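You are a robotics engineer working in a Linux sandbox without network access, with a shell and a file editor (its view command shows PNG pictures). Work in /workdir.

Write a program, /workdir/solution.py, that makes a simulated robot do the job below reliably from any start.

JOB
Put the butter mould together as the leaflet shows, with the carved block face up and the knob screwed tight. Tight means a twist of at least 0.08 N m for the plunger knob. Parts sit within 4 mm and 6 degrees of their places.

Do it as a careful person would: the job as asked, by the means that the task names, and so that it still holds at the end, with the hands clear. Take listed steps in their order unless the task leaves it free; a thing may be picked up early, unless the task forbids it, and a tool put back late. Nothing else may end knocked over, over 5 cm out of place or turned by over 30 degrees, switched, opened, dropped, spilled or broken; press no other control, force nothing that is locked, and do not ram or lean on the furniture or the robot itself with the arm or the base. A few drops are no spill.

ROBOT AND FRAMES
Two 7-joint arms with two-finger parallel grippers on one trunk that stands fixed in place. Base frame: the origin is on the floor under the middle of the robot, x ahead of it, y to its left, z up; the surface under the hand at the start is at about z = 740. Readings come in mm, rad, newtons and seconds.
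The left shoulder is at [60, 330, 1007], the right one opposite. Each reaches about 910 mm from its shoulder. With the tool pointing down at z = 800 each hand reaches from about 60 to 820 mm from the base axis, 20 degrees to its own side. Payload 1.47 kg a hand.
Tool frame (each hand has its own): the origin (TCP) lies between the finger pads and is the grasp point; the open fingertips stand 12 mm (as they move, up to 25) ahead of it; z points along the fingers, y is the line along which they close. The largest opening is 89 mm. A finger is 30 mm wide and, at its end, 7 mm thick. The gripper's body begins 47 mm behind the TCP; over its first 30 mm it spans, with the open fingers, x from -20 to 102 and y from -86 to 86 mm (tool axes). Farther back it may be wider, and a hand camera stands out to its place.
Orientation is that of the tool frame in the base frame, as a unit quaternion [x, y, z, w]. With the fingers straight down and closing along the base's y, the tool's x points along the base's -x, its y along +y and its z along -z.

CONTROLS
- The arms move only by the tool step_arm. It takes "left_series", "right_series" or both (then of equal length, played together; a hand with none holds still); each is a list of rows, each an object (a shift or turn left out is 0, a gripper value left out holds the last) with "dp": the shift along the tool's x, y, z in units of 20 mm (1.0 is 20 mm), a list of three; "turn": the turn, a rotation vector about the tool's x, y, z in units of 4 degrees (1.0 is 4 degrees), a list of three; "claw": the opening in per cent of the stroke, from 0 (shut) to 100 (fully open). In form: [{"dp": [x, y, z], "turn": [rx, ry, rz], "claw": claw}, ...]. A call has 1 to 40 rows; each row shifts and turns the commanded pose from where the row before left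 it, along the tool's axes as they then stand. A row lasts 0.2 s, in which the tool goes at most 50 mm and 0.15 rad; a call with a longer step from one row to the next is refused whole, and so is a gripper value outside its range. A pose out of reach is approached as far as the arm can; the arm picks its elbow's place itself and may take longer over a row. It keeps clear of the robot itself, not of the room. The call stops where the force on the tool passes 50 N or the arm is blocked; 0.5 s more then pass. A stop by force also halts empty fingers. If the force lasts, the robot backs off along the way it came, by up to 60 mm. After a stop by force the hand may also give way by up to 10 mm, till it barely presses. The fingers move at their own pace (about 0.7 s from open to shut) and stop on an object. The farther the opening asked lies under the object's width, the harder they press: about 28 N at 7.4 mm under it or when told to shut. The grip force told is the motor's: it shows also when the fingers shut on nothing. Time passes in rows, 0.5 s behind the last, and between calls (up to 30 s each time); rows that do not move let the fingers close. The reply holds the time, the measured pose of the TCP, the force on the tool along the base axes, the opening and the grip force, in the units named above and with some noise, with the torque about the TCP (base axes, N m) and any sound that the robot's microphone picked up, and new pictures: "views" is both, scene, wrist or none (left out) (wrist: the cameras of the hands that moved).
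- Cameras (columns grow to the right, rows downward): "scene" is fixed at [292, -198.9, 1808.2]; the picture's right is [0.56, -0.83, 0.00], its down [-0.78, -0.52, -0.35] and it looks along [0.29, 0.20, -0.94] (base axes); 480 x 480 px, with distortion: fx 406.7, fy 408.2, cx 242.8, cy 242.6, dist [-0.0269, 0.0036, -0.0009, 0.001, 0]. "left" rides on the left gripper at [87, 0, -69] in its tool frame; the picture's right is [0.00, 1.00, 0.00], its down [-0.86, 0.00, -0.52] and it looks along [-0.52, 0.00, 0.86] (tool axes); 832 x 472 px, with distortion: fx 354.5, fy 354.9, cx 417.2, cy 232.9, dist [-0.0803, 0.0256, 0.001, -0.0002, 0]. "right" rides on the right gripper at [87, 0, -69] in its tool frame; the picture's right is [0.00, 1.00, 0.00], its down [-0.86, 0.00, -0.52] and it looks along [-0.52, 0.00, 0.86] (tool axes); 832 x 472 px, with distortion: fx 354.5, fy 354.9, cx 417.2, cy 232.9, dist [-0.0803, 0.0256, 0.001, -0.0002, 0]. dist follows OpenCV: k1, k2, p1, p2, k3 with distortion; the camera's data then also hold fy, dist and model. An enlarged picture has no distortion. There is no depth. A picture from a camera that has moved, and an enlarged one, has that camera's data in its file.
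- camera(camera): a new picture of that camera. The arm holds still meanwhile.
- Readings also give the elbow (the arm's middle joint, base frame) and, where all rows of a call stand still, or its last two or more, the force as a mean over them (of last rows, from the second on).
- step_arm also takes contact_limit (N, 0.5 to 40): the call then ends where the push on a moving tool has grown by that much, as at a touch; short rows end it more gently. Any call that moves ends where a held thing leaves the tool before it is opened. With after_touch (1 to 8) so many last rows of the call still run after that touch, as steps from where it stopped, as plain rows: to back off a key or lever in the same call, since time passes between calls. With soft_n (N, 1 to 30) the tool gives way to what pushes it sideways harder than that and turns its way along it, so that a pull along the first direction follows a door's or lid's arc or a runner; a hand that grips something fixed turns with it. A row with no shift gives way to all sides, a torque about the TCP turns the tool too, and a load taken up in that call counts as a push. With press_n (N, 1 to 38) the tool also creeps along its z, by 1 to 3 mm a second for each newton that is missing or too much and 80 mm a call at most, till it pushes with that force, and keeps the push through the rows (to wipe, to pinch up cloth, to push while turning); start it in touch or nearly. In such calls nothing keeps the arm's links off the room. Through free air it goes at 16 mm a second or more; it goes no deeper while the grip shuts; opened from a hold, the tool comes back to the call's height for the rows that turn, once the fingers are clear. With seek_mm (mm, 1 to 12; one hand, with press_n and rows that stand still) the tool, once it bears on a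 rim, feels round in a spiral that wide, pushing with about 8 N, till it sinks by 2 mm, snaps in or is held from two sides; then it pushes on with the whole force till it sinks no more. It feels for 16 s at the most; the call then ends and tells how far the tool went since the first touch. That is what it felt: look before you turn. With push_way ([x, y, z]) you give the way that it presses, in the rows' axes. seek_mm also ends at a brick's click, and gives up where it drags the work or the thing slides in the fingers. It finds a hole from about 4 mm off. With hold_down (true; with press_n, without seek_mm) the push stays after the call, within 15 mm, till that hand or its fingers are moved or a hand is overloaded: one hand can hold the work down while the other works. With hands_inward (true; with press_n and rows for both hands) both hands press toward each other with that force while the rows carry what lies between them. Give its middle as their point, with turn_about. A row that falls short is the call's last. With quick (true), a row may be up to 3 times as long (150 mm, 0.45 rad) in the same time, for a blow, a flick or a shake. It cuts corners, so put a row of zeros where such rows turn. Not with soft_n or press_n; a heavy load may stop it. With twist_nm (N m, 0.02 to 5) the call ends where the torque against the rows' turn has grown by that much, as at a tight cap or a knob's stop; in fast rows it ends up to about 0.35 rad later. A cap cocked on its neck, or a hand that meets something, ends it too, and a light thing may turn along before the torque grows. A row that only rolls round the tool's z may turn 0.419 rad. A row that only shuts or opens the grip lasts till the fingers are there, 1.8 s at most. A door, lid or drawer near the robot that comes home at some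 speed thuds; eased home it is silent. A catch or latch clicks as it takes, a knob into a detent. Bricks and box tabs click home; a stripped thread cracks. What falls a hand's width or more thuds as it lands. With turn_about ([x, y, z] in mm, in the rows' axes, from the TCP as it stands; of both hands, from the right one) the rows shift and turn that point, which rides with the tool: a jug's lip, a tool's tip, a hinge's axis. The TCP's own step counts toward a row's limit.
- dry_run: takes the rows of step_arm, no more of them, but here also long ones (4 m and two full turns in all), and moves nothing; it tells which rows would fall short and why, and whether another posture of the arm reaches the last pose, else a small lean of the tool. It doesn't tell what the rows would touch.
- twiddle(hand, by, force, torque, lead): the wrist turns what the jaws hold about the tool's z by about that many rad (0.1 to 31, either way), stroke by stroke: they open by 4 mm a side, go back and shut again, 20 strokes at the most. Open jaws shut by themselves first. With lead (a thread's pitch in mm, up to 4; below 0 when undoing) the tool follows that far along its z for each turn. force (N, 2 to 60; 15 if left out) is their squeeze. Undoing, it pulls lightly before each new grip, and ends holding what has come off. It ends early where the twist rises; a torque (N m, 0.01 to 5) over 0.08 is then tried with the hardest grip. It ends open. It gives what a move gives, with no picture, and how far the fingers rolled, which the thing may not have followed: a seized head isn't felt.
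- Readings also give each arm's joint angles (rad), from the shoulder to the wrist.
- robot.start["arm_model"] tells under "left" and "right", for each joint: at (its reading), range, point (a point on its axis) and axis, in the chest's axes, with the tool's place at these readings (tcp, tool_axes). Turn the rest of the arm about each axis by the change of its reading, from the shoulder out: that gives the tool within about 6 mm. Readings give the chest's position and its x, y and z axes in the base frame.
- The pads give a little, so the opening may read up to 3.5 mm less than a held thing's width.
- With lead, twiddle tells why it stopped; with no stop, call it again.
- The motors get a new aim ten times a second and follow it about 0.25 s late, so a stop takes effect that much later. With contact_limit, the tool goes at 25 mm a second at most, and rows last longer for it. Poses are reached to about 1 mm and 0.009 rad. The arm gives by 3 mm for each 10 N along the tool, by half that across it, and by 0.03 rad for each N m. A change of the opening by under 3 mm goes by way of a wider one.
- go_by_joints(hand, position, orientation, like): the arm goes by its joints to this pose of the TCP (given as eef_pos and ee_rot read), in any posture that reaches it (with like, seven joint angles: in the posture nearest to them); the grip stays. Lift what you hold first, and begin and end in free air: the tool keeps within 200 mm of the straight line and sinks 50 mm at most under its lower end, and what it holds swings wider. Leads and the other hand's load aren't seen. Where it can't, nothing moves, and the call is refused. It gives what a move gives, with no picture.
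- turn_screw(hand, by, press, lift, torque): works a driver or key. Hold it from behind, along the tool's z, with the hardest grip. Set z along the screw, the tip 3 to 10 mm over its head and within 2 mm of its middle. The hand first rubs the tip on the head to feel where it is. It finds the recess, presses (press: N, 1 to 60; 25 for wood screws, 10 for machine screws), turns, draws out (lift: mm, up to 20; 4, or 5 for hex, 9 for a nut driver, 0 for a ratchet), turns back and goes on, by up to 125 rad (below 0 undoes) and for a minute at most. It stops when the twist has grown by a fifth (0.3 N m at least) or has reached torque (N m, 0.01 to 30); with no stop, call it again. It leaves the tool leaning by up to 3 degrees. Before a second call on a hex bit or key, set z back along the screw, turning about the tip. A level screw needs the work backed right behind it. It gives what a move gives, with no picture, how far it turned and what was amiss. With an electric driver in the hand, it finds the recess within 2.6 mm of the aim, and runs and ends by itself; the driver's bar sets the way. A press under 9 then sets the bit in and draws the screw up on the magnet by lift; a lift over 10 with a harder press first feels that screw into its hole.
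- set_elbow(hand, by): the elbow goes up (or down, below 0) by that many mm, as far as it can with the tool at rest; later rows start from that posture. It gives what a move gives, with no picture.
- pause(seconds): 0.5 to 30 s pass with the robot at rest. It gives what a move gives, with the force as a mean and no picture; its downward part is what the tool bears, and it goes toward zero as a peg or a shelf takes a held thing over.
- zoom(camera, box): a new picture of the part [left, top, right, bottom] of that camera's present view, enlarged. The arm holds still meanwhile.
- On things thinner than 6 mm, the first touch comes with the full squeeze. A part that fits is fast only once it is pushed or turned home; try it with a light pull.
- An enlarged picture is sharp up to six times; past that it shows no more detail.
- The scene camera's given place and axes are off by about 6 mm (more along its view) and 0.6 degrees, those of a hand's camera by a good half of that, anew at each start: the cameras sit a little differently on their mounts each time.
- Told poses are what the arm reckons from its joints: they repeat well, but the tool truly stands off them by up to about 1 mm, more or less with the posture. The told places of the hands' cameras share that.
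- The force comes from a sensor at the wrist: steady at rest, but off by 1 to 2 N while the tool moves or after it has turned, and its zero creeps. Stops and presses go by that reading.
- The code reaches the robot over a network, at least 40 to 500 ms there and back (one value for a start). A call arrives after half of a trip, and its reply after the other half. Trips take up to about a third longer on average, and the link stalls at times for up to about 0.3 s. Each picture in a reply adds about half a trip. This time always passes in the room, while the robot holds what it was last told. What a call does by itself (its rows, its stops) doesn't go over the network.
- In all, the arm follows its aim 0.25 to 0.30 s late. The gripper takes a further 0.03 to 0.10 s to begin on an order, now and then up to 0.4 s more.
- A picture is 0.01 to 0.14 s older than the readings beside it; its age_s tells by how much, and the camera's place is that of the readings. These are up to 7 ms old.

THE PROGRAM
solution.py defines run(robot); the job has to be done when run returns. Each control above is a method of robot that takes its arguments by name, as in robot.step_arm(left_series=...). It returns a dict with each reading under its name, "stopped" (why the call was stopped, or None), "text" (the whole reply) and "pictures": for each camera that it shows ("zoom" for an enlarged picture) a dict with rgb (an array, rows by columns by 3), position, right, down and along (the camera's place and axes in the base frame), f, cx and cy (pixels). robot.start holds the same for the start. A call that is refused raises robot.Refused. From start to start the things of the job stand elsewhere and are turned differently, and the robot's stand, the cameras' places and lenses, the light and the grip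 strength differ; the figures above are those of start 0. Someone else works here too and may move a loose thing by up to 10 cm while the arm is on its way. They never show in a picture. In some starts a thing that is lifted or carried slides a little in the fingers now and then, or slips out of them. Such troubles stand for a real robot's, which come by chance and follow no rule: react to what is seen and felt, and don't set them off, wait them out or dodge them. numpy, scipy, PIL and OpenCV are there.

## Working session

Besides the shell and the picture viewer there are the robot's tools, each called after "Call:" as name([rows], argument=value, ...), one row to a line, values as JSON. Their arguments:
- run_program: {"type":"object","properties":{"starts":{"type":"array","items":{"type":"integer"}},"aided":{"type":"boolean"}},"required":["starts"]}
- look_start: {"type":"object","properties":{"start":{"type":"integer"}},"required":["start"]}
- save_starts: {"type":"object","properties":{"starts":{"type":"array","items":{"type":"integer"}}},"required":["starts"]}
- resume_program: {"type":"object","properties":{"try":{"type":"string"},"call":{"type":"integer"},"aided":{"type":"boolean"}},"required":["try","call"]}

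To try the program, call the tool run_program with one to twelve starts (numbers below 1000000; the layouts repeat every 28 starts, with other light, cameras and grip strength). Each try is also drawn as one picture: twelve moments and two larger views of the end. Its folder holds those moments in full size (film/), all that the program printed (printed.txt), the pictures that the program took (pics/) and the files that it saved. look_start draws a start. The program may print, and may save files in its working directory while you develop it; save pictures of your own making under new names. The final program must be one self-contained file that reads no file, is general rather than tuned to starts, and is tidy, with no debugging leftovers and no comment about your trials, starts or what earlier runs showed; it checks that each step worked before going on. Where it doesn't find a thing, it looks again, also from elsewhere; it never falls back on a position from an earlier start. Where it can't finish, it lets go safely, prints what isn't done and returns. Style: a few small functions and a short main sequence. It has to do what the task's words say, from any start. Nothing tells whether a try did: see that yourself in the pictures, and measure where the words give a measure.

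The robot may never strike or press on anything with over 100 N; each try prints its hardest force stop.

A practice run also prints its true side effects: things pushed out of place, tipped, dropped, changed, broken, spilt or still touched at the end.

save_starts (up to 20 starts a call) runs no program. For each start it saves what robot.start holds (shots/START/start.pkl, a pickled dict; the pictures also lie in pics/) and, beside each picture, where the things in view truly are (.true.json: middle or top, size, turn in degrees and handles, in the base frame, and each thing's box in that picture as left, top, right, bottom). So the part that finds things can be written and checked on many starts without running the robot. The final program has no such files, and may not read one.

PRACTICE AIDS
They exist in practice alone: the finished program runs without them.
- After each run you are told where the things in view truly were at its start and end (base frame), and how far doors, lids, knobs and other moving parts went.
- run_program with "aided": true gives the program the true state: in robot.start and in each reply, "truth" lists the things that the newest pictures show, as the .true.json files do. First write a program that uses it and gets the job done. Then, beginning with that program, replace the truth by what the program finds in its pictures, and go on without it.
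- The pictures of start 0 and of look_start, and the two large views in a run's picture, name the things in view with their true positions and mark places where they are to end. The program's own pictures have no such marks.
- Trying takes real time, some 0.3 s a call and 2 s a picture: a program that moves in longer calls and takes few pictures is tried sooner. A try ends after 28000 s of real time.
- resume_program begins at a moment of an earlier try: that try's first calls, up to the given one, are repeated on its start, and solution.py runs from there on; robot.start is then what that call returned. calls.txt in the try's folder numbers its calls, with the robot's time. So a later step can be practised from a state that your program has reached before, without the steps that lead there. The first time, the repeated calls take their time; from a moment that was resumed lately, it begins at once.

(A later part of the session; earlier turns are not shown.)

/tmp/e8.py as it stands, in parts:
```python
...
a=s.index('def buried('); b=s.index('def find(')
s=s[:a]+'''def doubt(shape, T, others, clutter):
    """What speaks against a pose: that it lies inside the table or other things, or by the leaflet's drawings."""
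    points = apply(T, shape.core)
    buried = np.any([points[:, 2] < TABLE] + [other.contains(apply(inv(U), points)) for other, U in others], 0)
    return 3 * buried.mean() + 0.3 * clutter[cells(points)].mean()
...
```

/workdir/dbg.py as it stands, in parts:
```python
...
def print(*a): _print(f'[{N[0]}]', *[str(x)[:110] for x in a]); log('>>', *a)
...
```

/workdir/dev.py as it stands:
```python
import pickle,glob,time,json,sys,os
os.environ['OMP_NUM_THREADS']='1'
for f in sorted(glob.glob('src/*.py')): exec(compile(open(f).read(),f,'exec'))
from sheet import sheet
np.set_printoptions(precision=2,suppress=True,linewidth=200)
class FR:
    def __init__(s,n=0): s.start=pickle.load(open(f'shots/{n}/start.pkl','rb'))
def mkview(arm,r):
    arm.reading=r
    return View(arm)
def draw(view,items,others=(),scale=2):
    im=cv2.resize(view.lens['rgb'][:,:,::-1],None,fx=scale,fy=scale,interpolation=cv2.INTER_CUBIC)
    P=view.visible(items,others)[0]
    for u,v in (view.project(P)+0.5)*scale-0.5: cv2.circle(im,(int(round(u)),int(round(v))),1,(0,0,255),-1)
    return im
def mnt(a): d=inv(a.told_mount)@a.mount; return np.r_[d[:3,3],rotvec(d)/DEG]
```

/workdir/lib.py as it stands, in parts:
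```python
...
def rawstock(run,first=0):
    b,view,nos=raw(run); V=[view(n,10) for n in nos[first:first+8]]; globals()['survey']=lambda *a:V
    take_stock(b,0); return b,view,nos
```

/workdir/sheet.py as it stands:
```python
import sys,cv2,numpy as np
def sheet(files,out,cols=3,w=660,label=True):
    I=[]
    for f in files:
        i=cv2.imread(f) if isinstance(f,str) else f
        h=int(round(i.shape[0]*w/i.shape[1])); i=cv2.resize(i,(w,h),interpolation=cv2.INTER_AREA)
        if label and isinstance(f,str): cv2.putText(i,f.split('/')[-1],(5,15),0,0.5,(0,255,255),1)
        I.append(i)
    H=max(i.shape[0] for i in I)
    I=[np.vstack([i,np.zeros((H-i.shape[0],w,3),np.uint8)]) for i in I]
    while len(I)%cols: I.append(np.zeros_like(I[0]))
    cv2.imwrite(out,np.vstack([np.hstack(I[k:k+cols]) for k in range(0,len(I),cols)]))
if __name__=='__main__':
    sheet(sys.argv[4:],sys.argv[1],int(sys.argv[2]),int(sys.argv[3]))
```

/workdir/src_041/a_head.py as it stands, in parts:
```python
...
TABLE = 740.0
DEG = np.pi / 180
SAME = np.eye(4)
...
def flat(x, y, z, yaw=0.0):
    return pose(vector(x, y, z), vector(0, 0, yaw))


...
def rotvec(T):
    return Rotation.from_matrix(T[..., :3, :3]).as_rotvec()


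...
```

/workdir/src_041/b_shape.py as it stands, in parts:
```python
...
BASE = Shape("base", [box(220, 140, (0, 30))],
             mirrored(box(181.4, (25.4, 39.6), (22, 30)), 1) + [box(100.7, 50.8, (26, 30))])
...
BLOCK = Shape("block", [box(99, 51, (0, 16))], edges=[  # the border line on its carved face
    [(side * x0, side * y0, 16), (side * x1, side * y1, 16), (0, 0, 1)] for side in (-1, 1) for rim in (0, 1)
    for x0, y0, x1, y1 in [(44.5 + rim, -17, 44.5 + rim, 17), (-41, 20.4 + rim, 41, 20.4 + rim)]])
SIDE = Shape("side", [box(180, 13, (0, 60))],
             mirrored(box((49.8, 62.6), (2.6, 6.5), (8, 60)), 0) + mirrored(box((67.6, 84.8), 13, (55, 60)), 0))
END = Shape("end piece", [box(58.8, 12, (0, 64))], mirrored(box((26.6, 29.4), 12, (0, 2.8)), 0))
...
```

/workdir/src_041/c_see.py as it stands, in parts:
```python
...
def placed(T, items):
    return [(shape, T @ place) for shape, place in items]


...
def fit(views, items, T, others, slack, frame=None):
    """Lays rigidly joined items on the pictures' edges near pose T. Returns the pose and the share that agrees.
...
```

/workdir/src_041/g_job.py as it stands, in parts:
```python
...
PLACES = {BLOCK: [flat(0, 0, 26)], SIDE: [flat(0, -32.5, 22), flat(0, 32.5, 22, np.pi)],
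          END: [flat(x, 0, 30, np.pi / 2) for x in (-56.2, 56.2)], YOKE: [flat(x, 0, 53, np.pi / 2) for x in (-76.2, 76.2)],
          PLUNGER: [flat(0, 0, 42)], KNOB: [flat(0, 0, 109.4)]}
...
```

View /workdir/v/b.png

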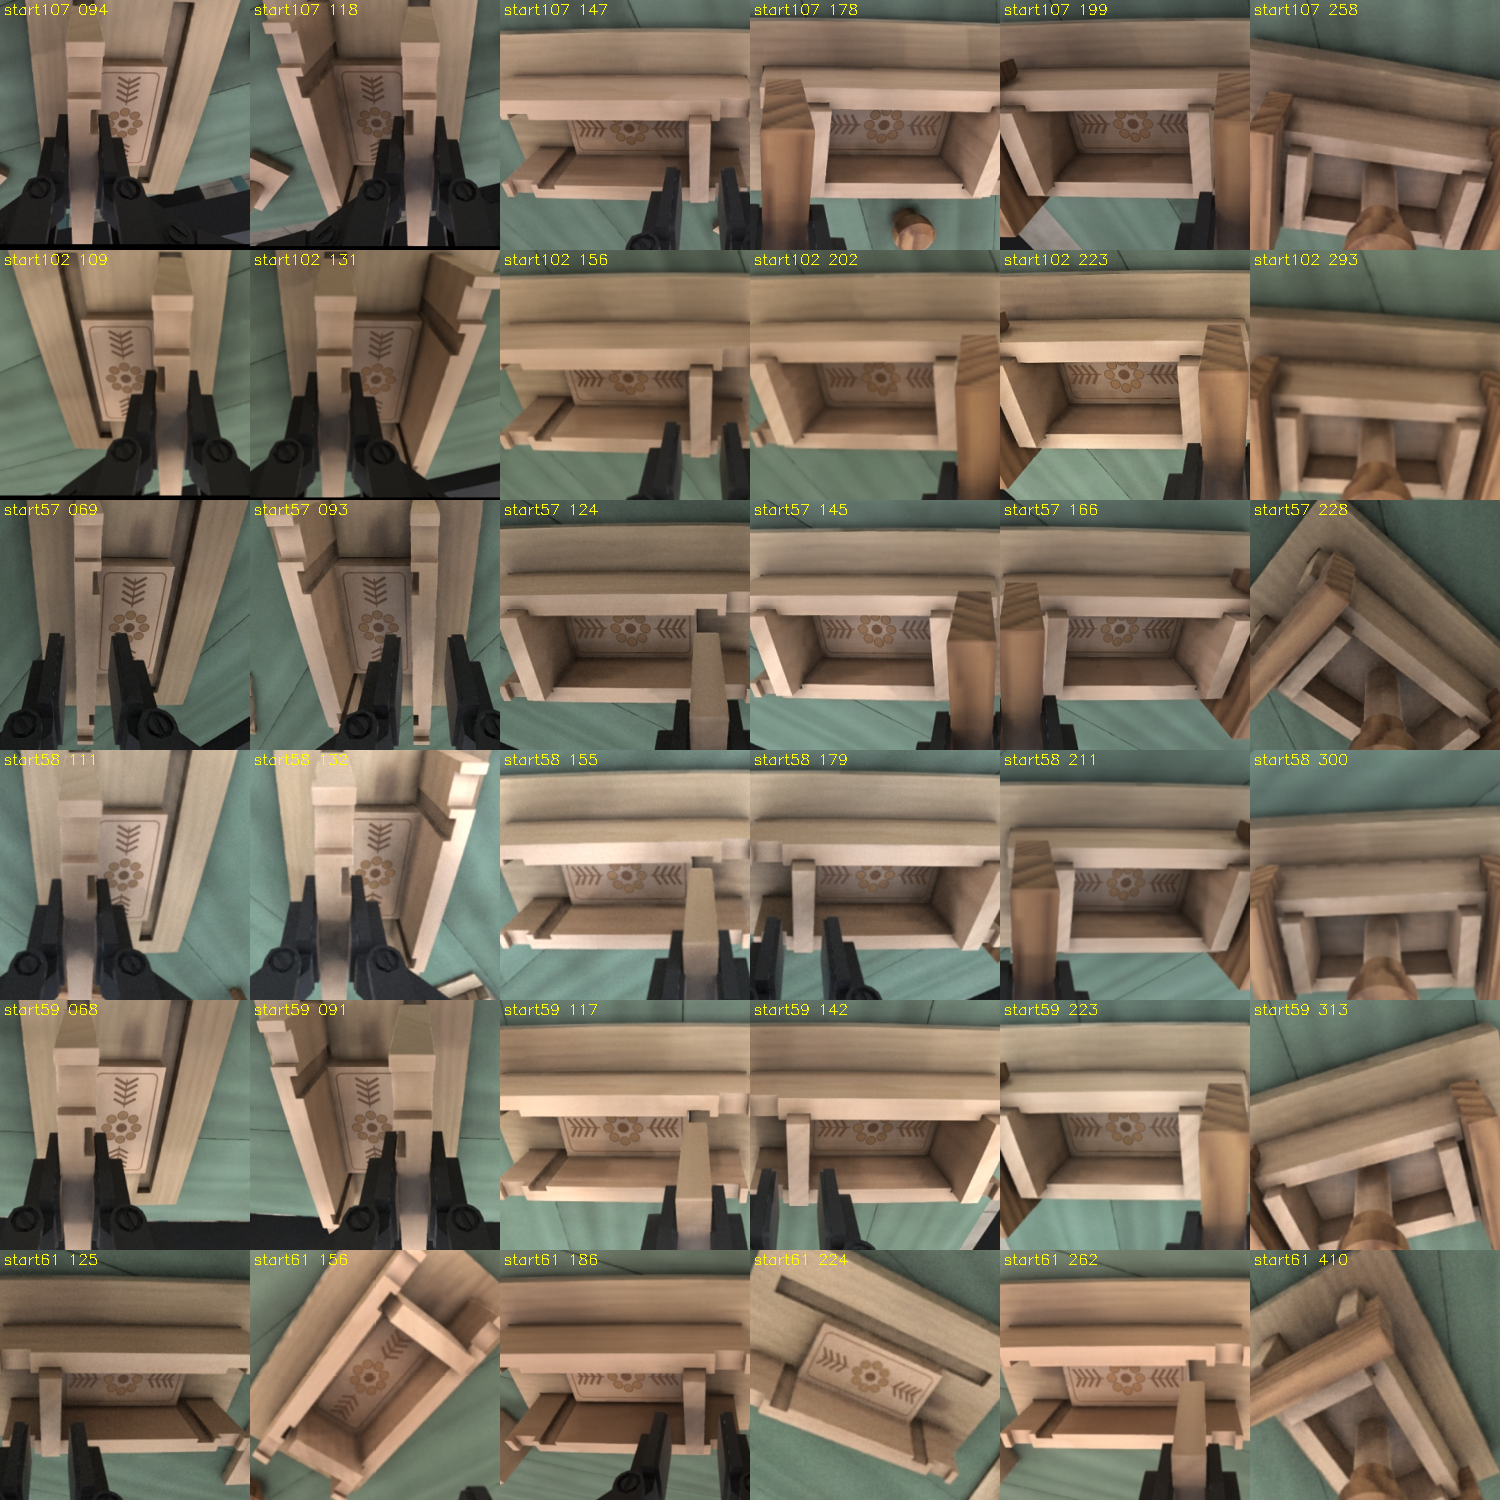

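View /workdir/v/a.png

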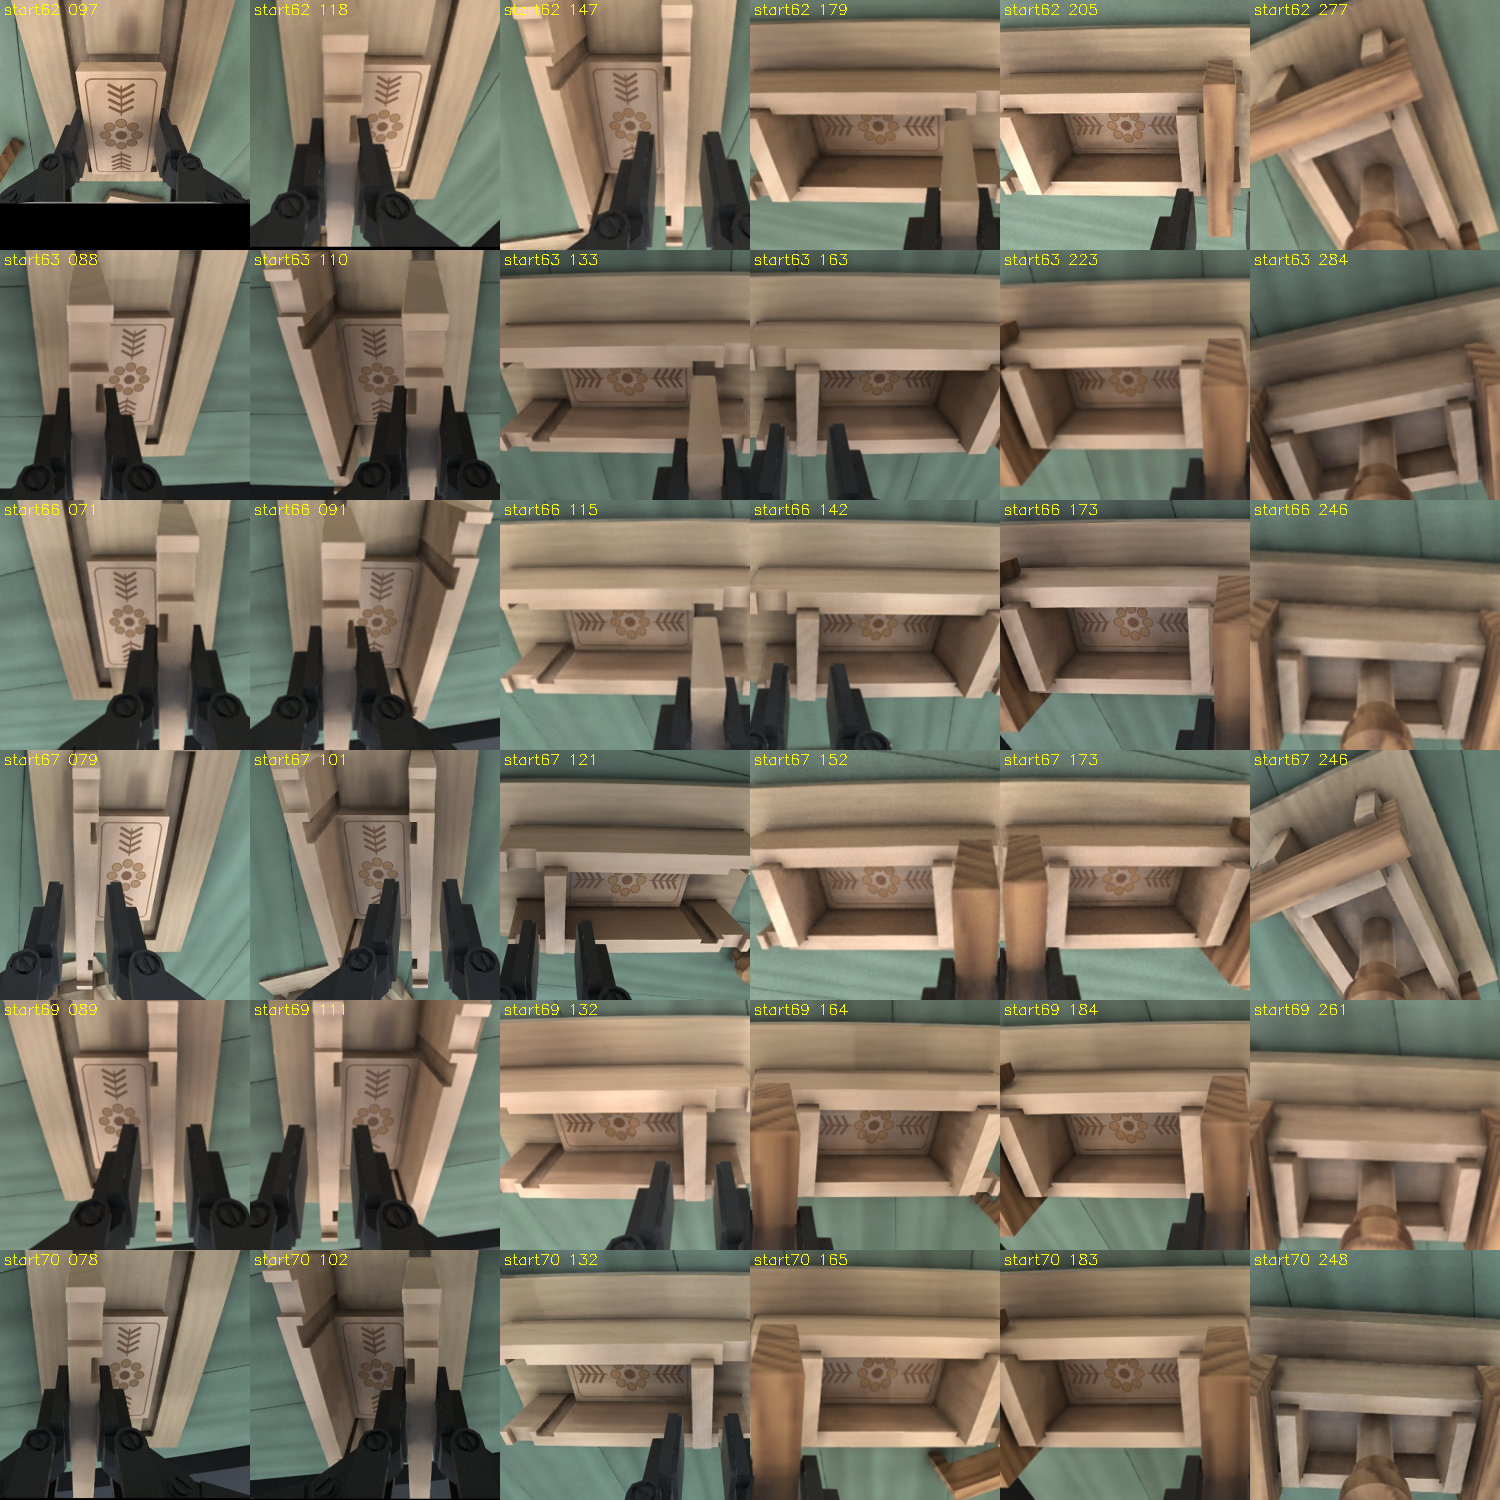

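```bash
cd /workdir && ls runs/041_start61/pics/*.png | sed 's/.*\///' | tr '\n' ' '; echo; cat runs/041_start61/printed.txt; python3 - <<'E'
import glob,cv2
from sheet import sheet
fs=[f for f in sorted(glob.glob('runs/041_start61/pics/*.png')) if 96<=int(f.split('/')[-1][:3])<=200]
ims=[]
for f in fs[:30]:
    im=cv2.imread(f)[:,130:700].copy(); cv2.putText(im,f.split('/')[-1][:-4],(8,34),0,1.2,(0,255,255),2); ims.append(im)
sheet(ims,'v/a.png',6,330)
E
```

```text
000_left.png 000_right.png 000_scene.png 005_left.png 008_left.png 010_left.png 013_left.png 017_right.png 019_right.png 022_right.png 024_right.png 030_left.png 034_left.png 039_left.png 042_left.png 046_left.png 049_left.png 052_left.png 058_left.png 063_left.png 066_left.png 070_left.png 073_left.png 081_left.png 086_left.png 089_left.png 093_left.png 095_left.png 104_left.png 109_left.png 112_left.png 115_left.png 118_left.png 125_left.png 129_left.png 133_left.png 136_left.png 138_left.png 144_left.png 149_right.png 151_right.png 153_right.png 156_right.png 159_right.png 162_right.png 166_right.png 175_left.png 177_left.png 179_left.png 181_left.png 186_right.png 189_right.png 192_right.png 201_left.png 203_left.png 206_left.png 208_left.png 211_left.png 215_left.png 218_left.png 224_left.png 226_left.png 229_left.png 231_left.png 234_left.png 237_left.png 240_left.png 243_left.png 250_left.png 256_right.png 259_right.png 262_right.png 264_right.png 270_right.png 274_right.png 277_right.png 280_right.png 282_right.png 288_right.png 292_right.png 295_right.png 298_right.png 306_right.png 309_right.png 314_right.png 316_right.png 318_right.png 321_right.png 323_right.png 326_right.png 330_right.png 332_right.png 338_right.png 341_right.png 344_right.png 348_right.png 350_right.png 358_right.png 361_right.png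 364_right.png 368_right.png 370_right.png 377_right.png 380_right.png 383_right.png 386_right.png 388_right.png 401_left.png 406_left.png 408_left.png 410_left.png 
the end piece is not seen in its place
the yoke slipped out
The mould is together, and the knob is tight.
```

View /workdir/v/a.png

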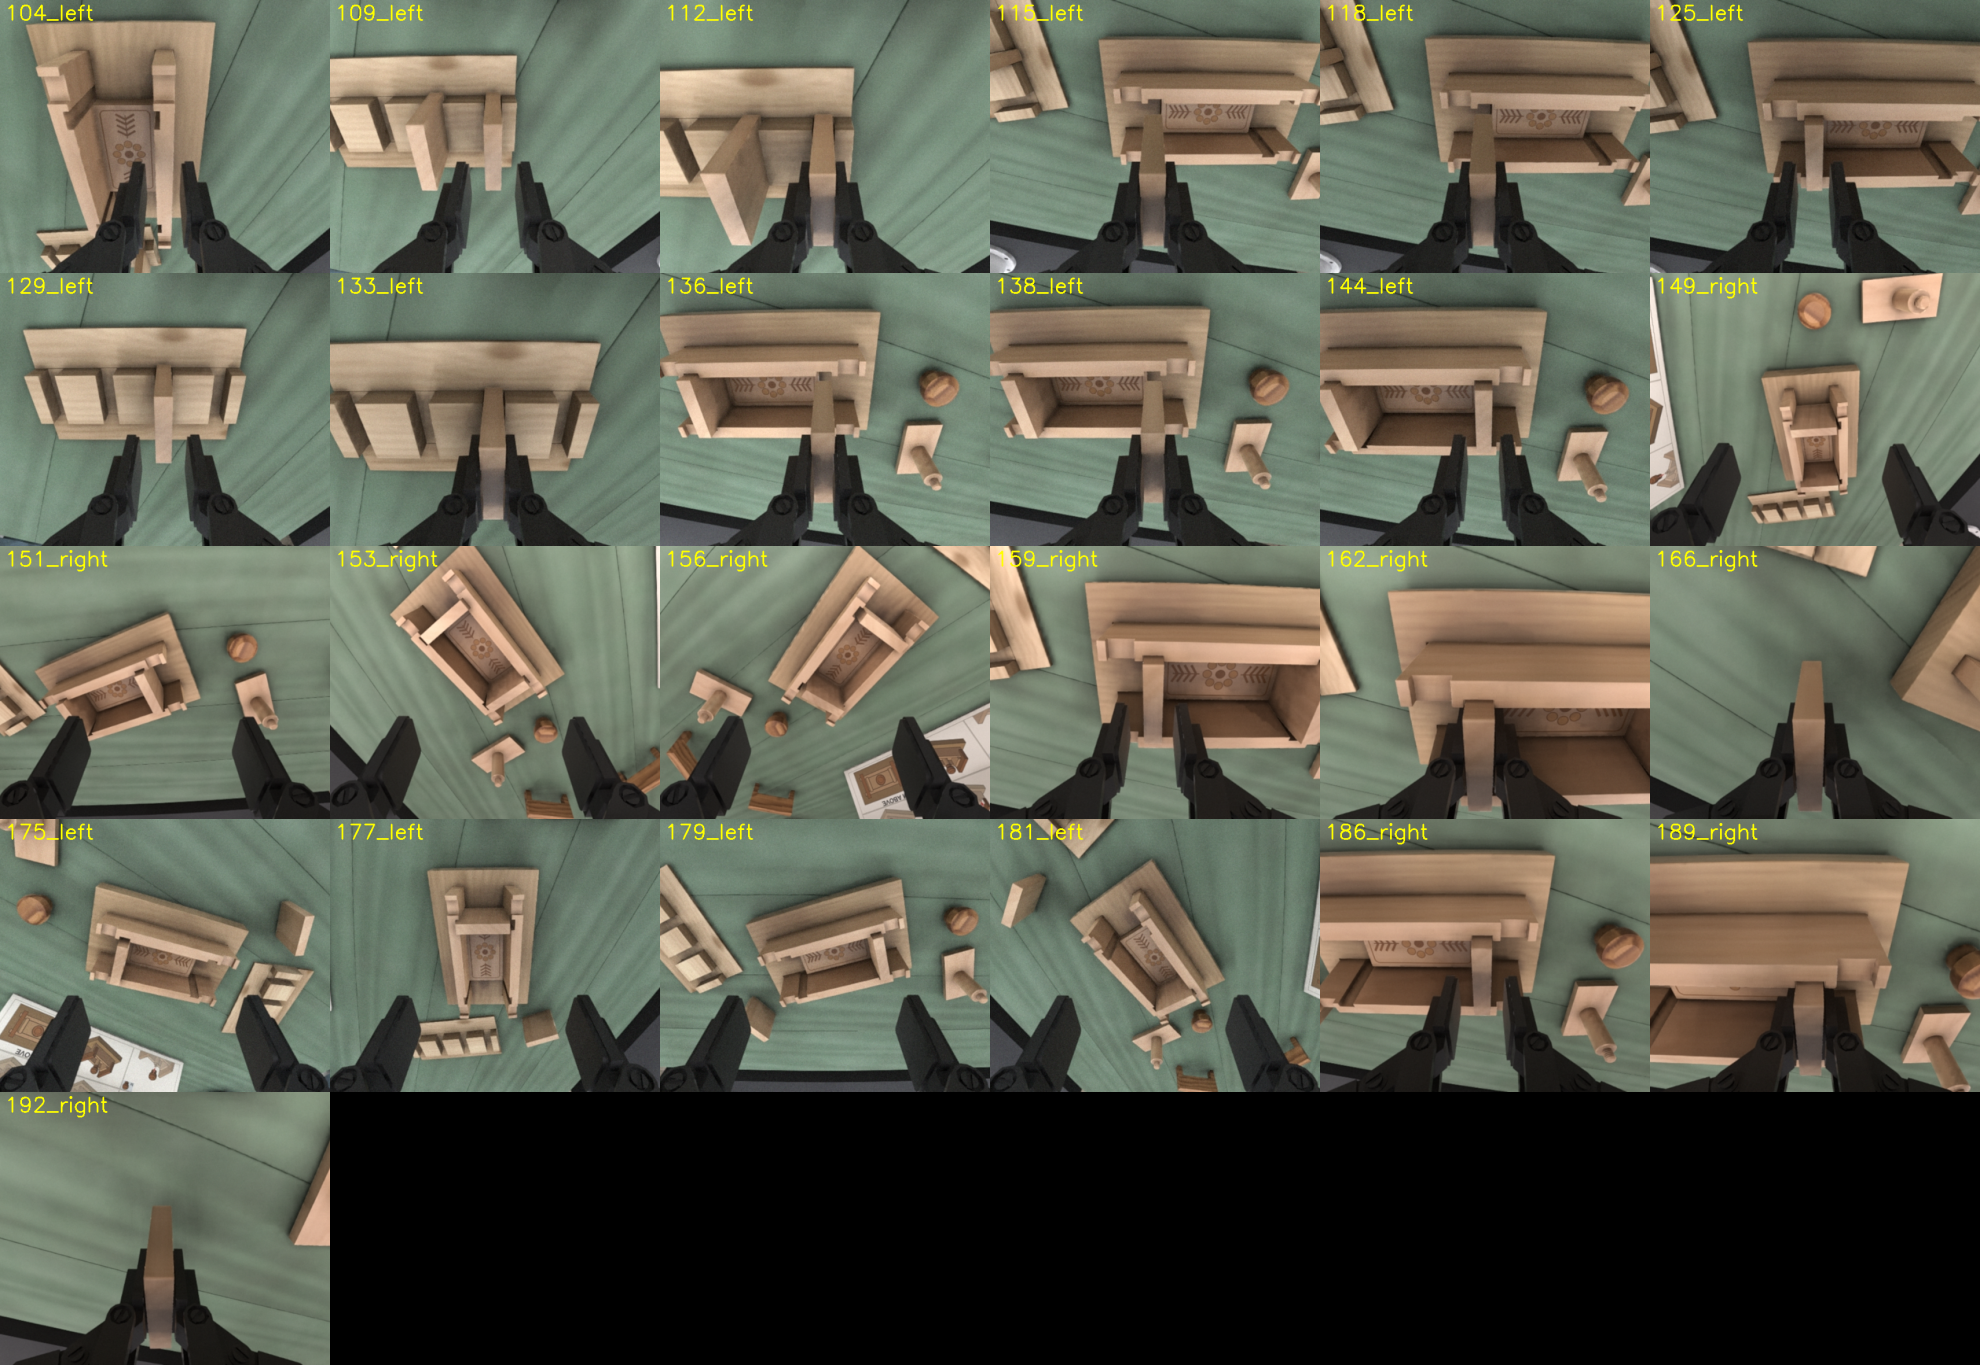

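```bash
cd /workdir && ls shots | tr '\n' ' '
```

```text
0 1 10 11 12 13 14 15 16 17 18 19 2 20 21 22 23 24 25 26 27 3 4 41 5 6 7 79 8 9 
```

Call:
save_starts(starts=[61])

```text
shots/61: start.pkl, pics/000_scene.true.json, pics/000_right.true.json, pics/000_left.true.json
```

```bash
cd /workdir && cat > t43.py <<'E'
exec(open('lib.py').read())
b,view,nos=rawstock('041_start61')
B=flat(559,20,TABLE,107*DEG)
fitted=[(BLOCK,PLACES[BLOCK][0])]+[(SIDE,T) for T in PLACES[SIDE]]
ends=[(END,T) for T in PLACES[END]]
for V,E in (([view(104,21)],[]),([view(125,20)],ends[1:]),([view(144,20)],ends),([view(n) for n in (149,151,153,156)],ends),([view(n) for n in (175,177,179,181)],ends[:1]),([view(n) for n in (201,203,206,208)],[]),([view(250,21)],[]),([view(270,20)],ends[:1]),([view(288,20)],ends)):
    U,s=fit(V,[(BASE,SAME),fitted[0]],B,placed(B,fitted[1:]+E),(2,2,0.5,0.1,0.1,1)); out=[]
    for it in fitted[1:]+E:
        o=[(BASE,U)]+placed(U,[x for x in fitted+E if x is not it])
        T,sh=fit(V,[(it[0],SAME)],U@it[1],o,(1.5,1.5,1,3,1.5,1)); d=inv(U@it[1])@T
        out.append(f'{it[0].name[:4]} {sh:.2f} {d[:3,3].round(1)} {(rotvec(d)/DEG).round(1)}')
    print(len(V),f'{s:.2f}',*out,sep=' | ')
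ims=[cv2.resize(view(n).lens['rgb'][:,:,::-1][y:y+240,x:x+420],None,fx=2,fy=2,interpolation=cv2.INTER_CUBIC) for n,x,y in ((125,220,110),(144,130,120),(153,180,30),(288,200,120))]
sheet(ims,'v/a.png',2,840)
E
python3 t43.py
```

```text
1 | 0.76 | side 0.93 [-0.2  0.3  0.1] [ 0.1 -0.   0. ] | side 0.96 [ 0.4 -0.5  0.2] [ 0.1 -0.   0. ]
1 | 0.87 | side 0.93 [-0.4  0.1 -0. ] [ 0.  -0.1 -0. ] | side 0.92 [ 0.5 -0.6 -0. ] [-0.2  0.3 -0.1] | end  0.87 [-0.2 -0.2  0.8] [-0.8  0.1  0.1]
1 | 0.94 | side 0.93 [ 0.4  0.2 -0.2] [ 0.1 -0.4 -0.2] | side 0.93 [ 0.1 -0.4  0.6] [ 6.9  0.3 -0.3] | end  0.80 [0.1 0.2 1.1] [-0.1  0.4  0.3] | end  0.85 [ 0.4 -0.3  0.5] [-0.6 -0.1  0.1]
4 | 0.91 | side 0.91 [ 0.  -0.2  0.6] [-0.5 -0.1  0. ] | side 0.94 [0.1 0.3 1.3] [7.2 0.1 0. ] | end  0.90 [ 0.8 -1.3  0.5] [-1.1  0.4  0.4] | end  0.94 [0.2 0.9 0.6] [0.1 0.2 0.4]
4 | 0.89 | side 0.90 [-0.6  0.5 -0.2] [ 0.3 -0.   0.2] | side 0.92 [0.8 0.2 0.4] [6.8 0.1 0.1] | end  0.86 [-0.1 -1.   0.3] [-1.3  0.3  0.1]
4 | 0.94 | side 0.92 [-0.3  0.4 -0.3] [0.2 0.  0.1] | side 0.92 [1.  0.8 0.6] [10.8  0.1  0.2]
1 | 0.86 | side 0.92 [-0.1  0.2  0.1] [ 0.  -0.   0.1] | side 0.96 [ 0.4 -0.7  0.3] [-0.  -0.   0.1]
1 | 0.94 | side 0.92 [ 0.5  0.3 -0.4] [ 0.1 -0.4 -0.2] | side 0.92 [-0.5 -0.8 -0.2] [-0.3  0.2 -0.2] | end  0.83 [-0.6 -0.3  0.5] [ 0.1  0.4 -0.1]
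1 | 0.89 | side 0.94 [-0.1  0.2 -0.3] [-0.1  0.3  0.1] | side 0.84 [-0.3 -0.3  0.2] [-0.3  0.2 -0.1] | end  0.84 [-0.2  0.6  0.2] [0.8 0.3 0.1] | end  0.87 [-0.3 -0.1  0.6] [ 0.2  0.  -0.5]
```

View /workdir/v/a.png

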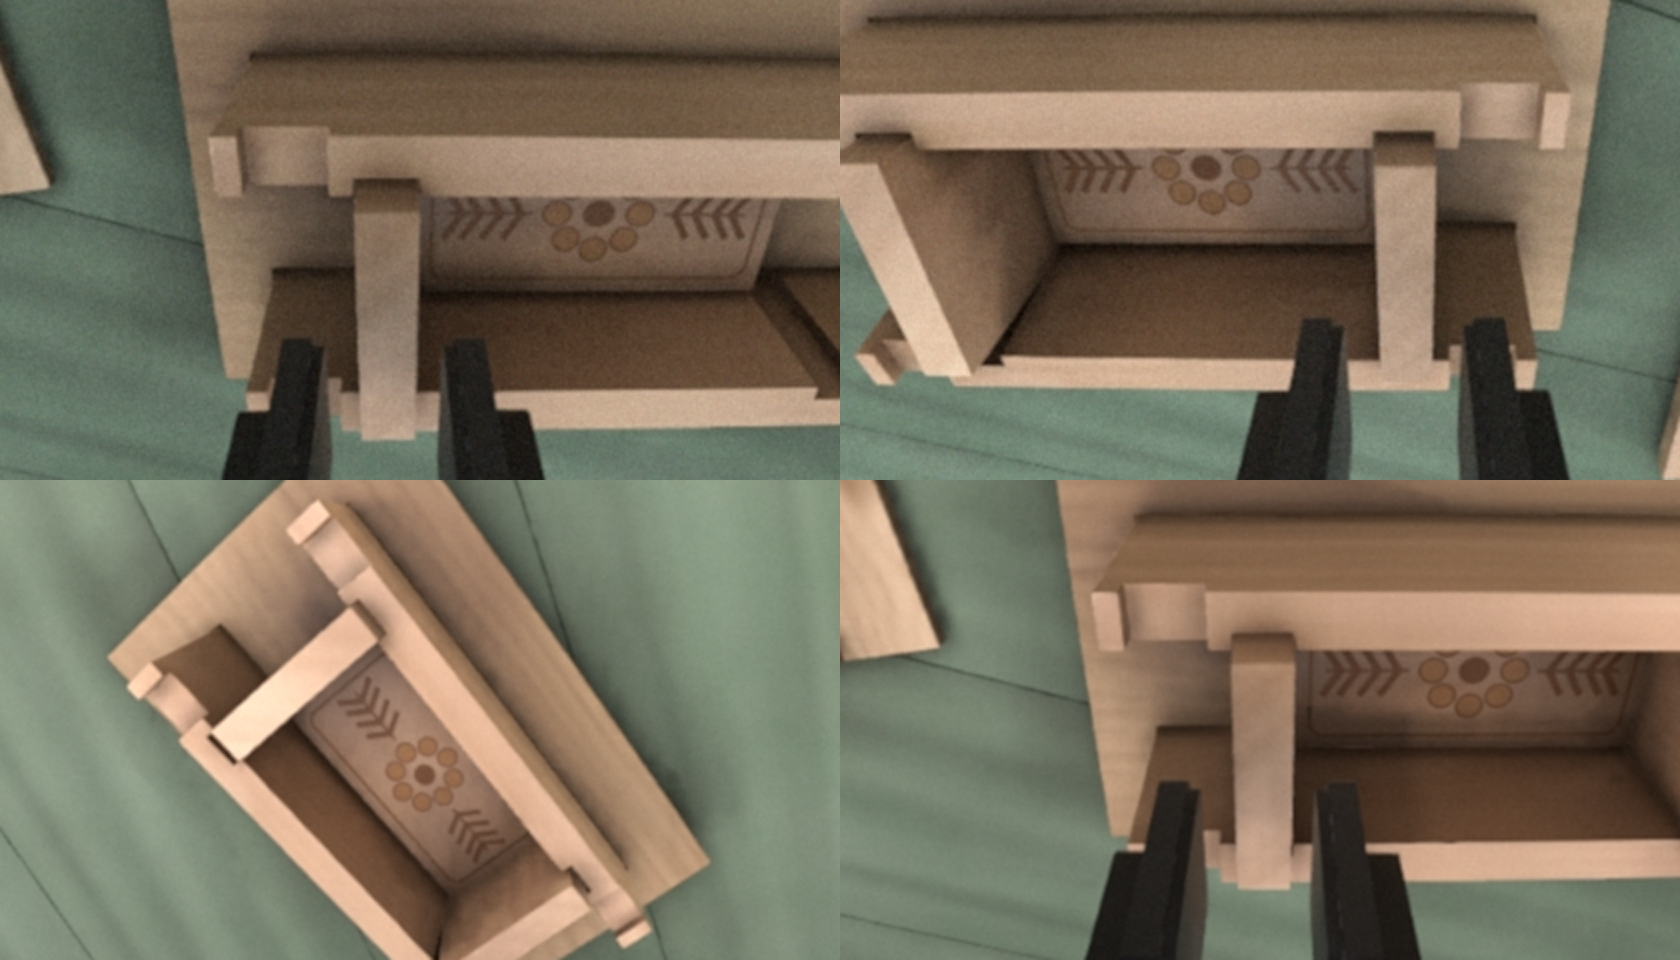

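```bash
cd /workdir && cmp solution.py final_041.py
```

```text
(no output)
```

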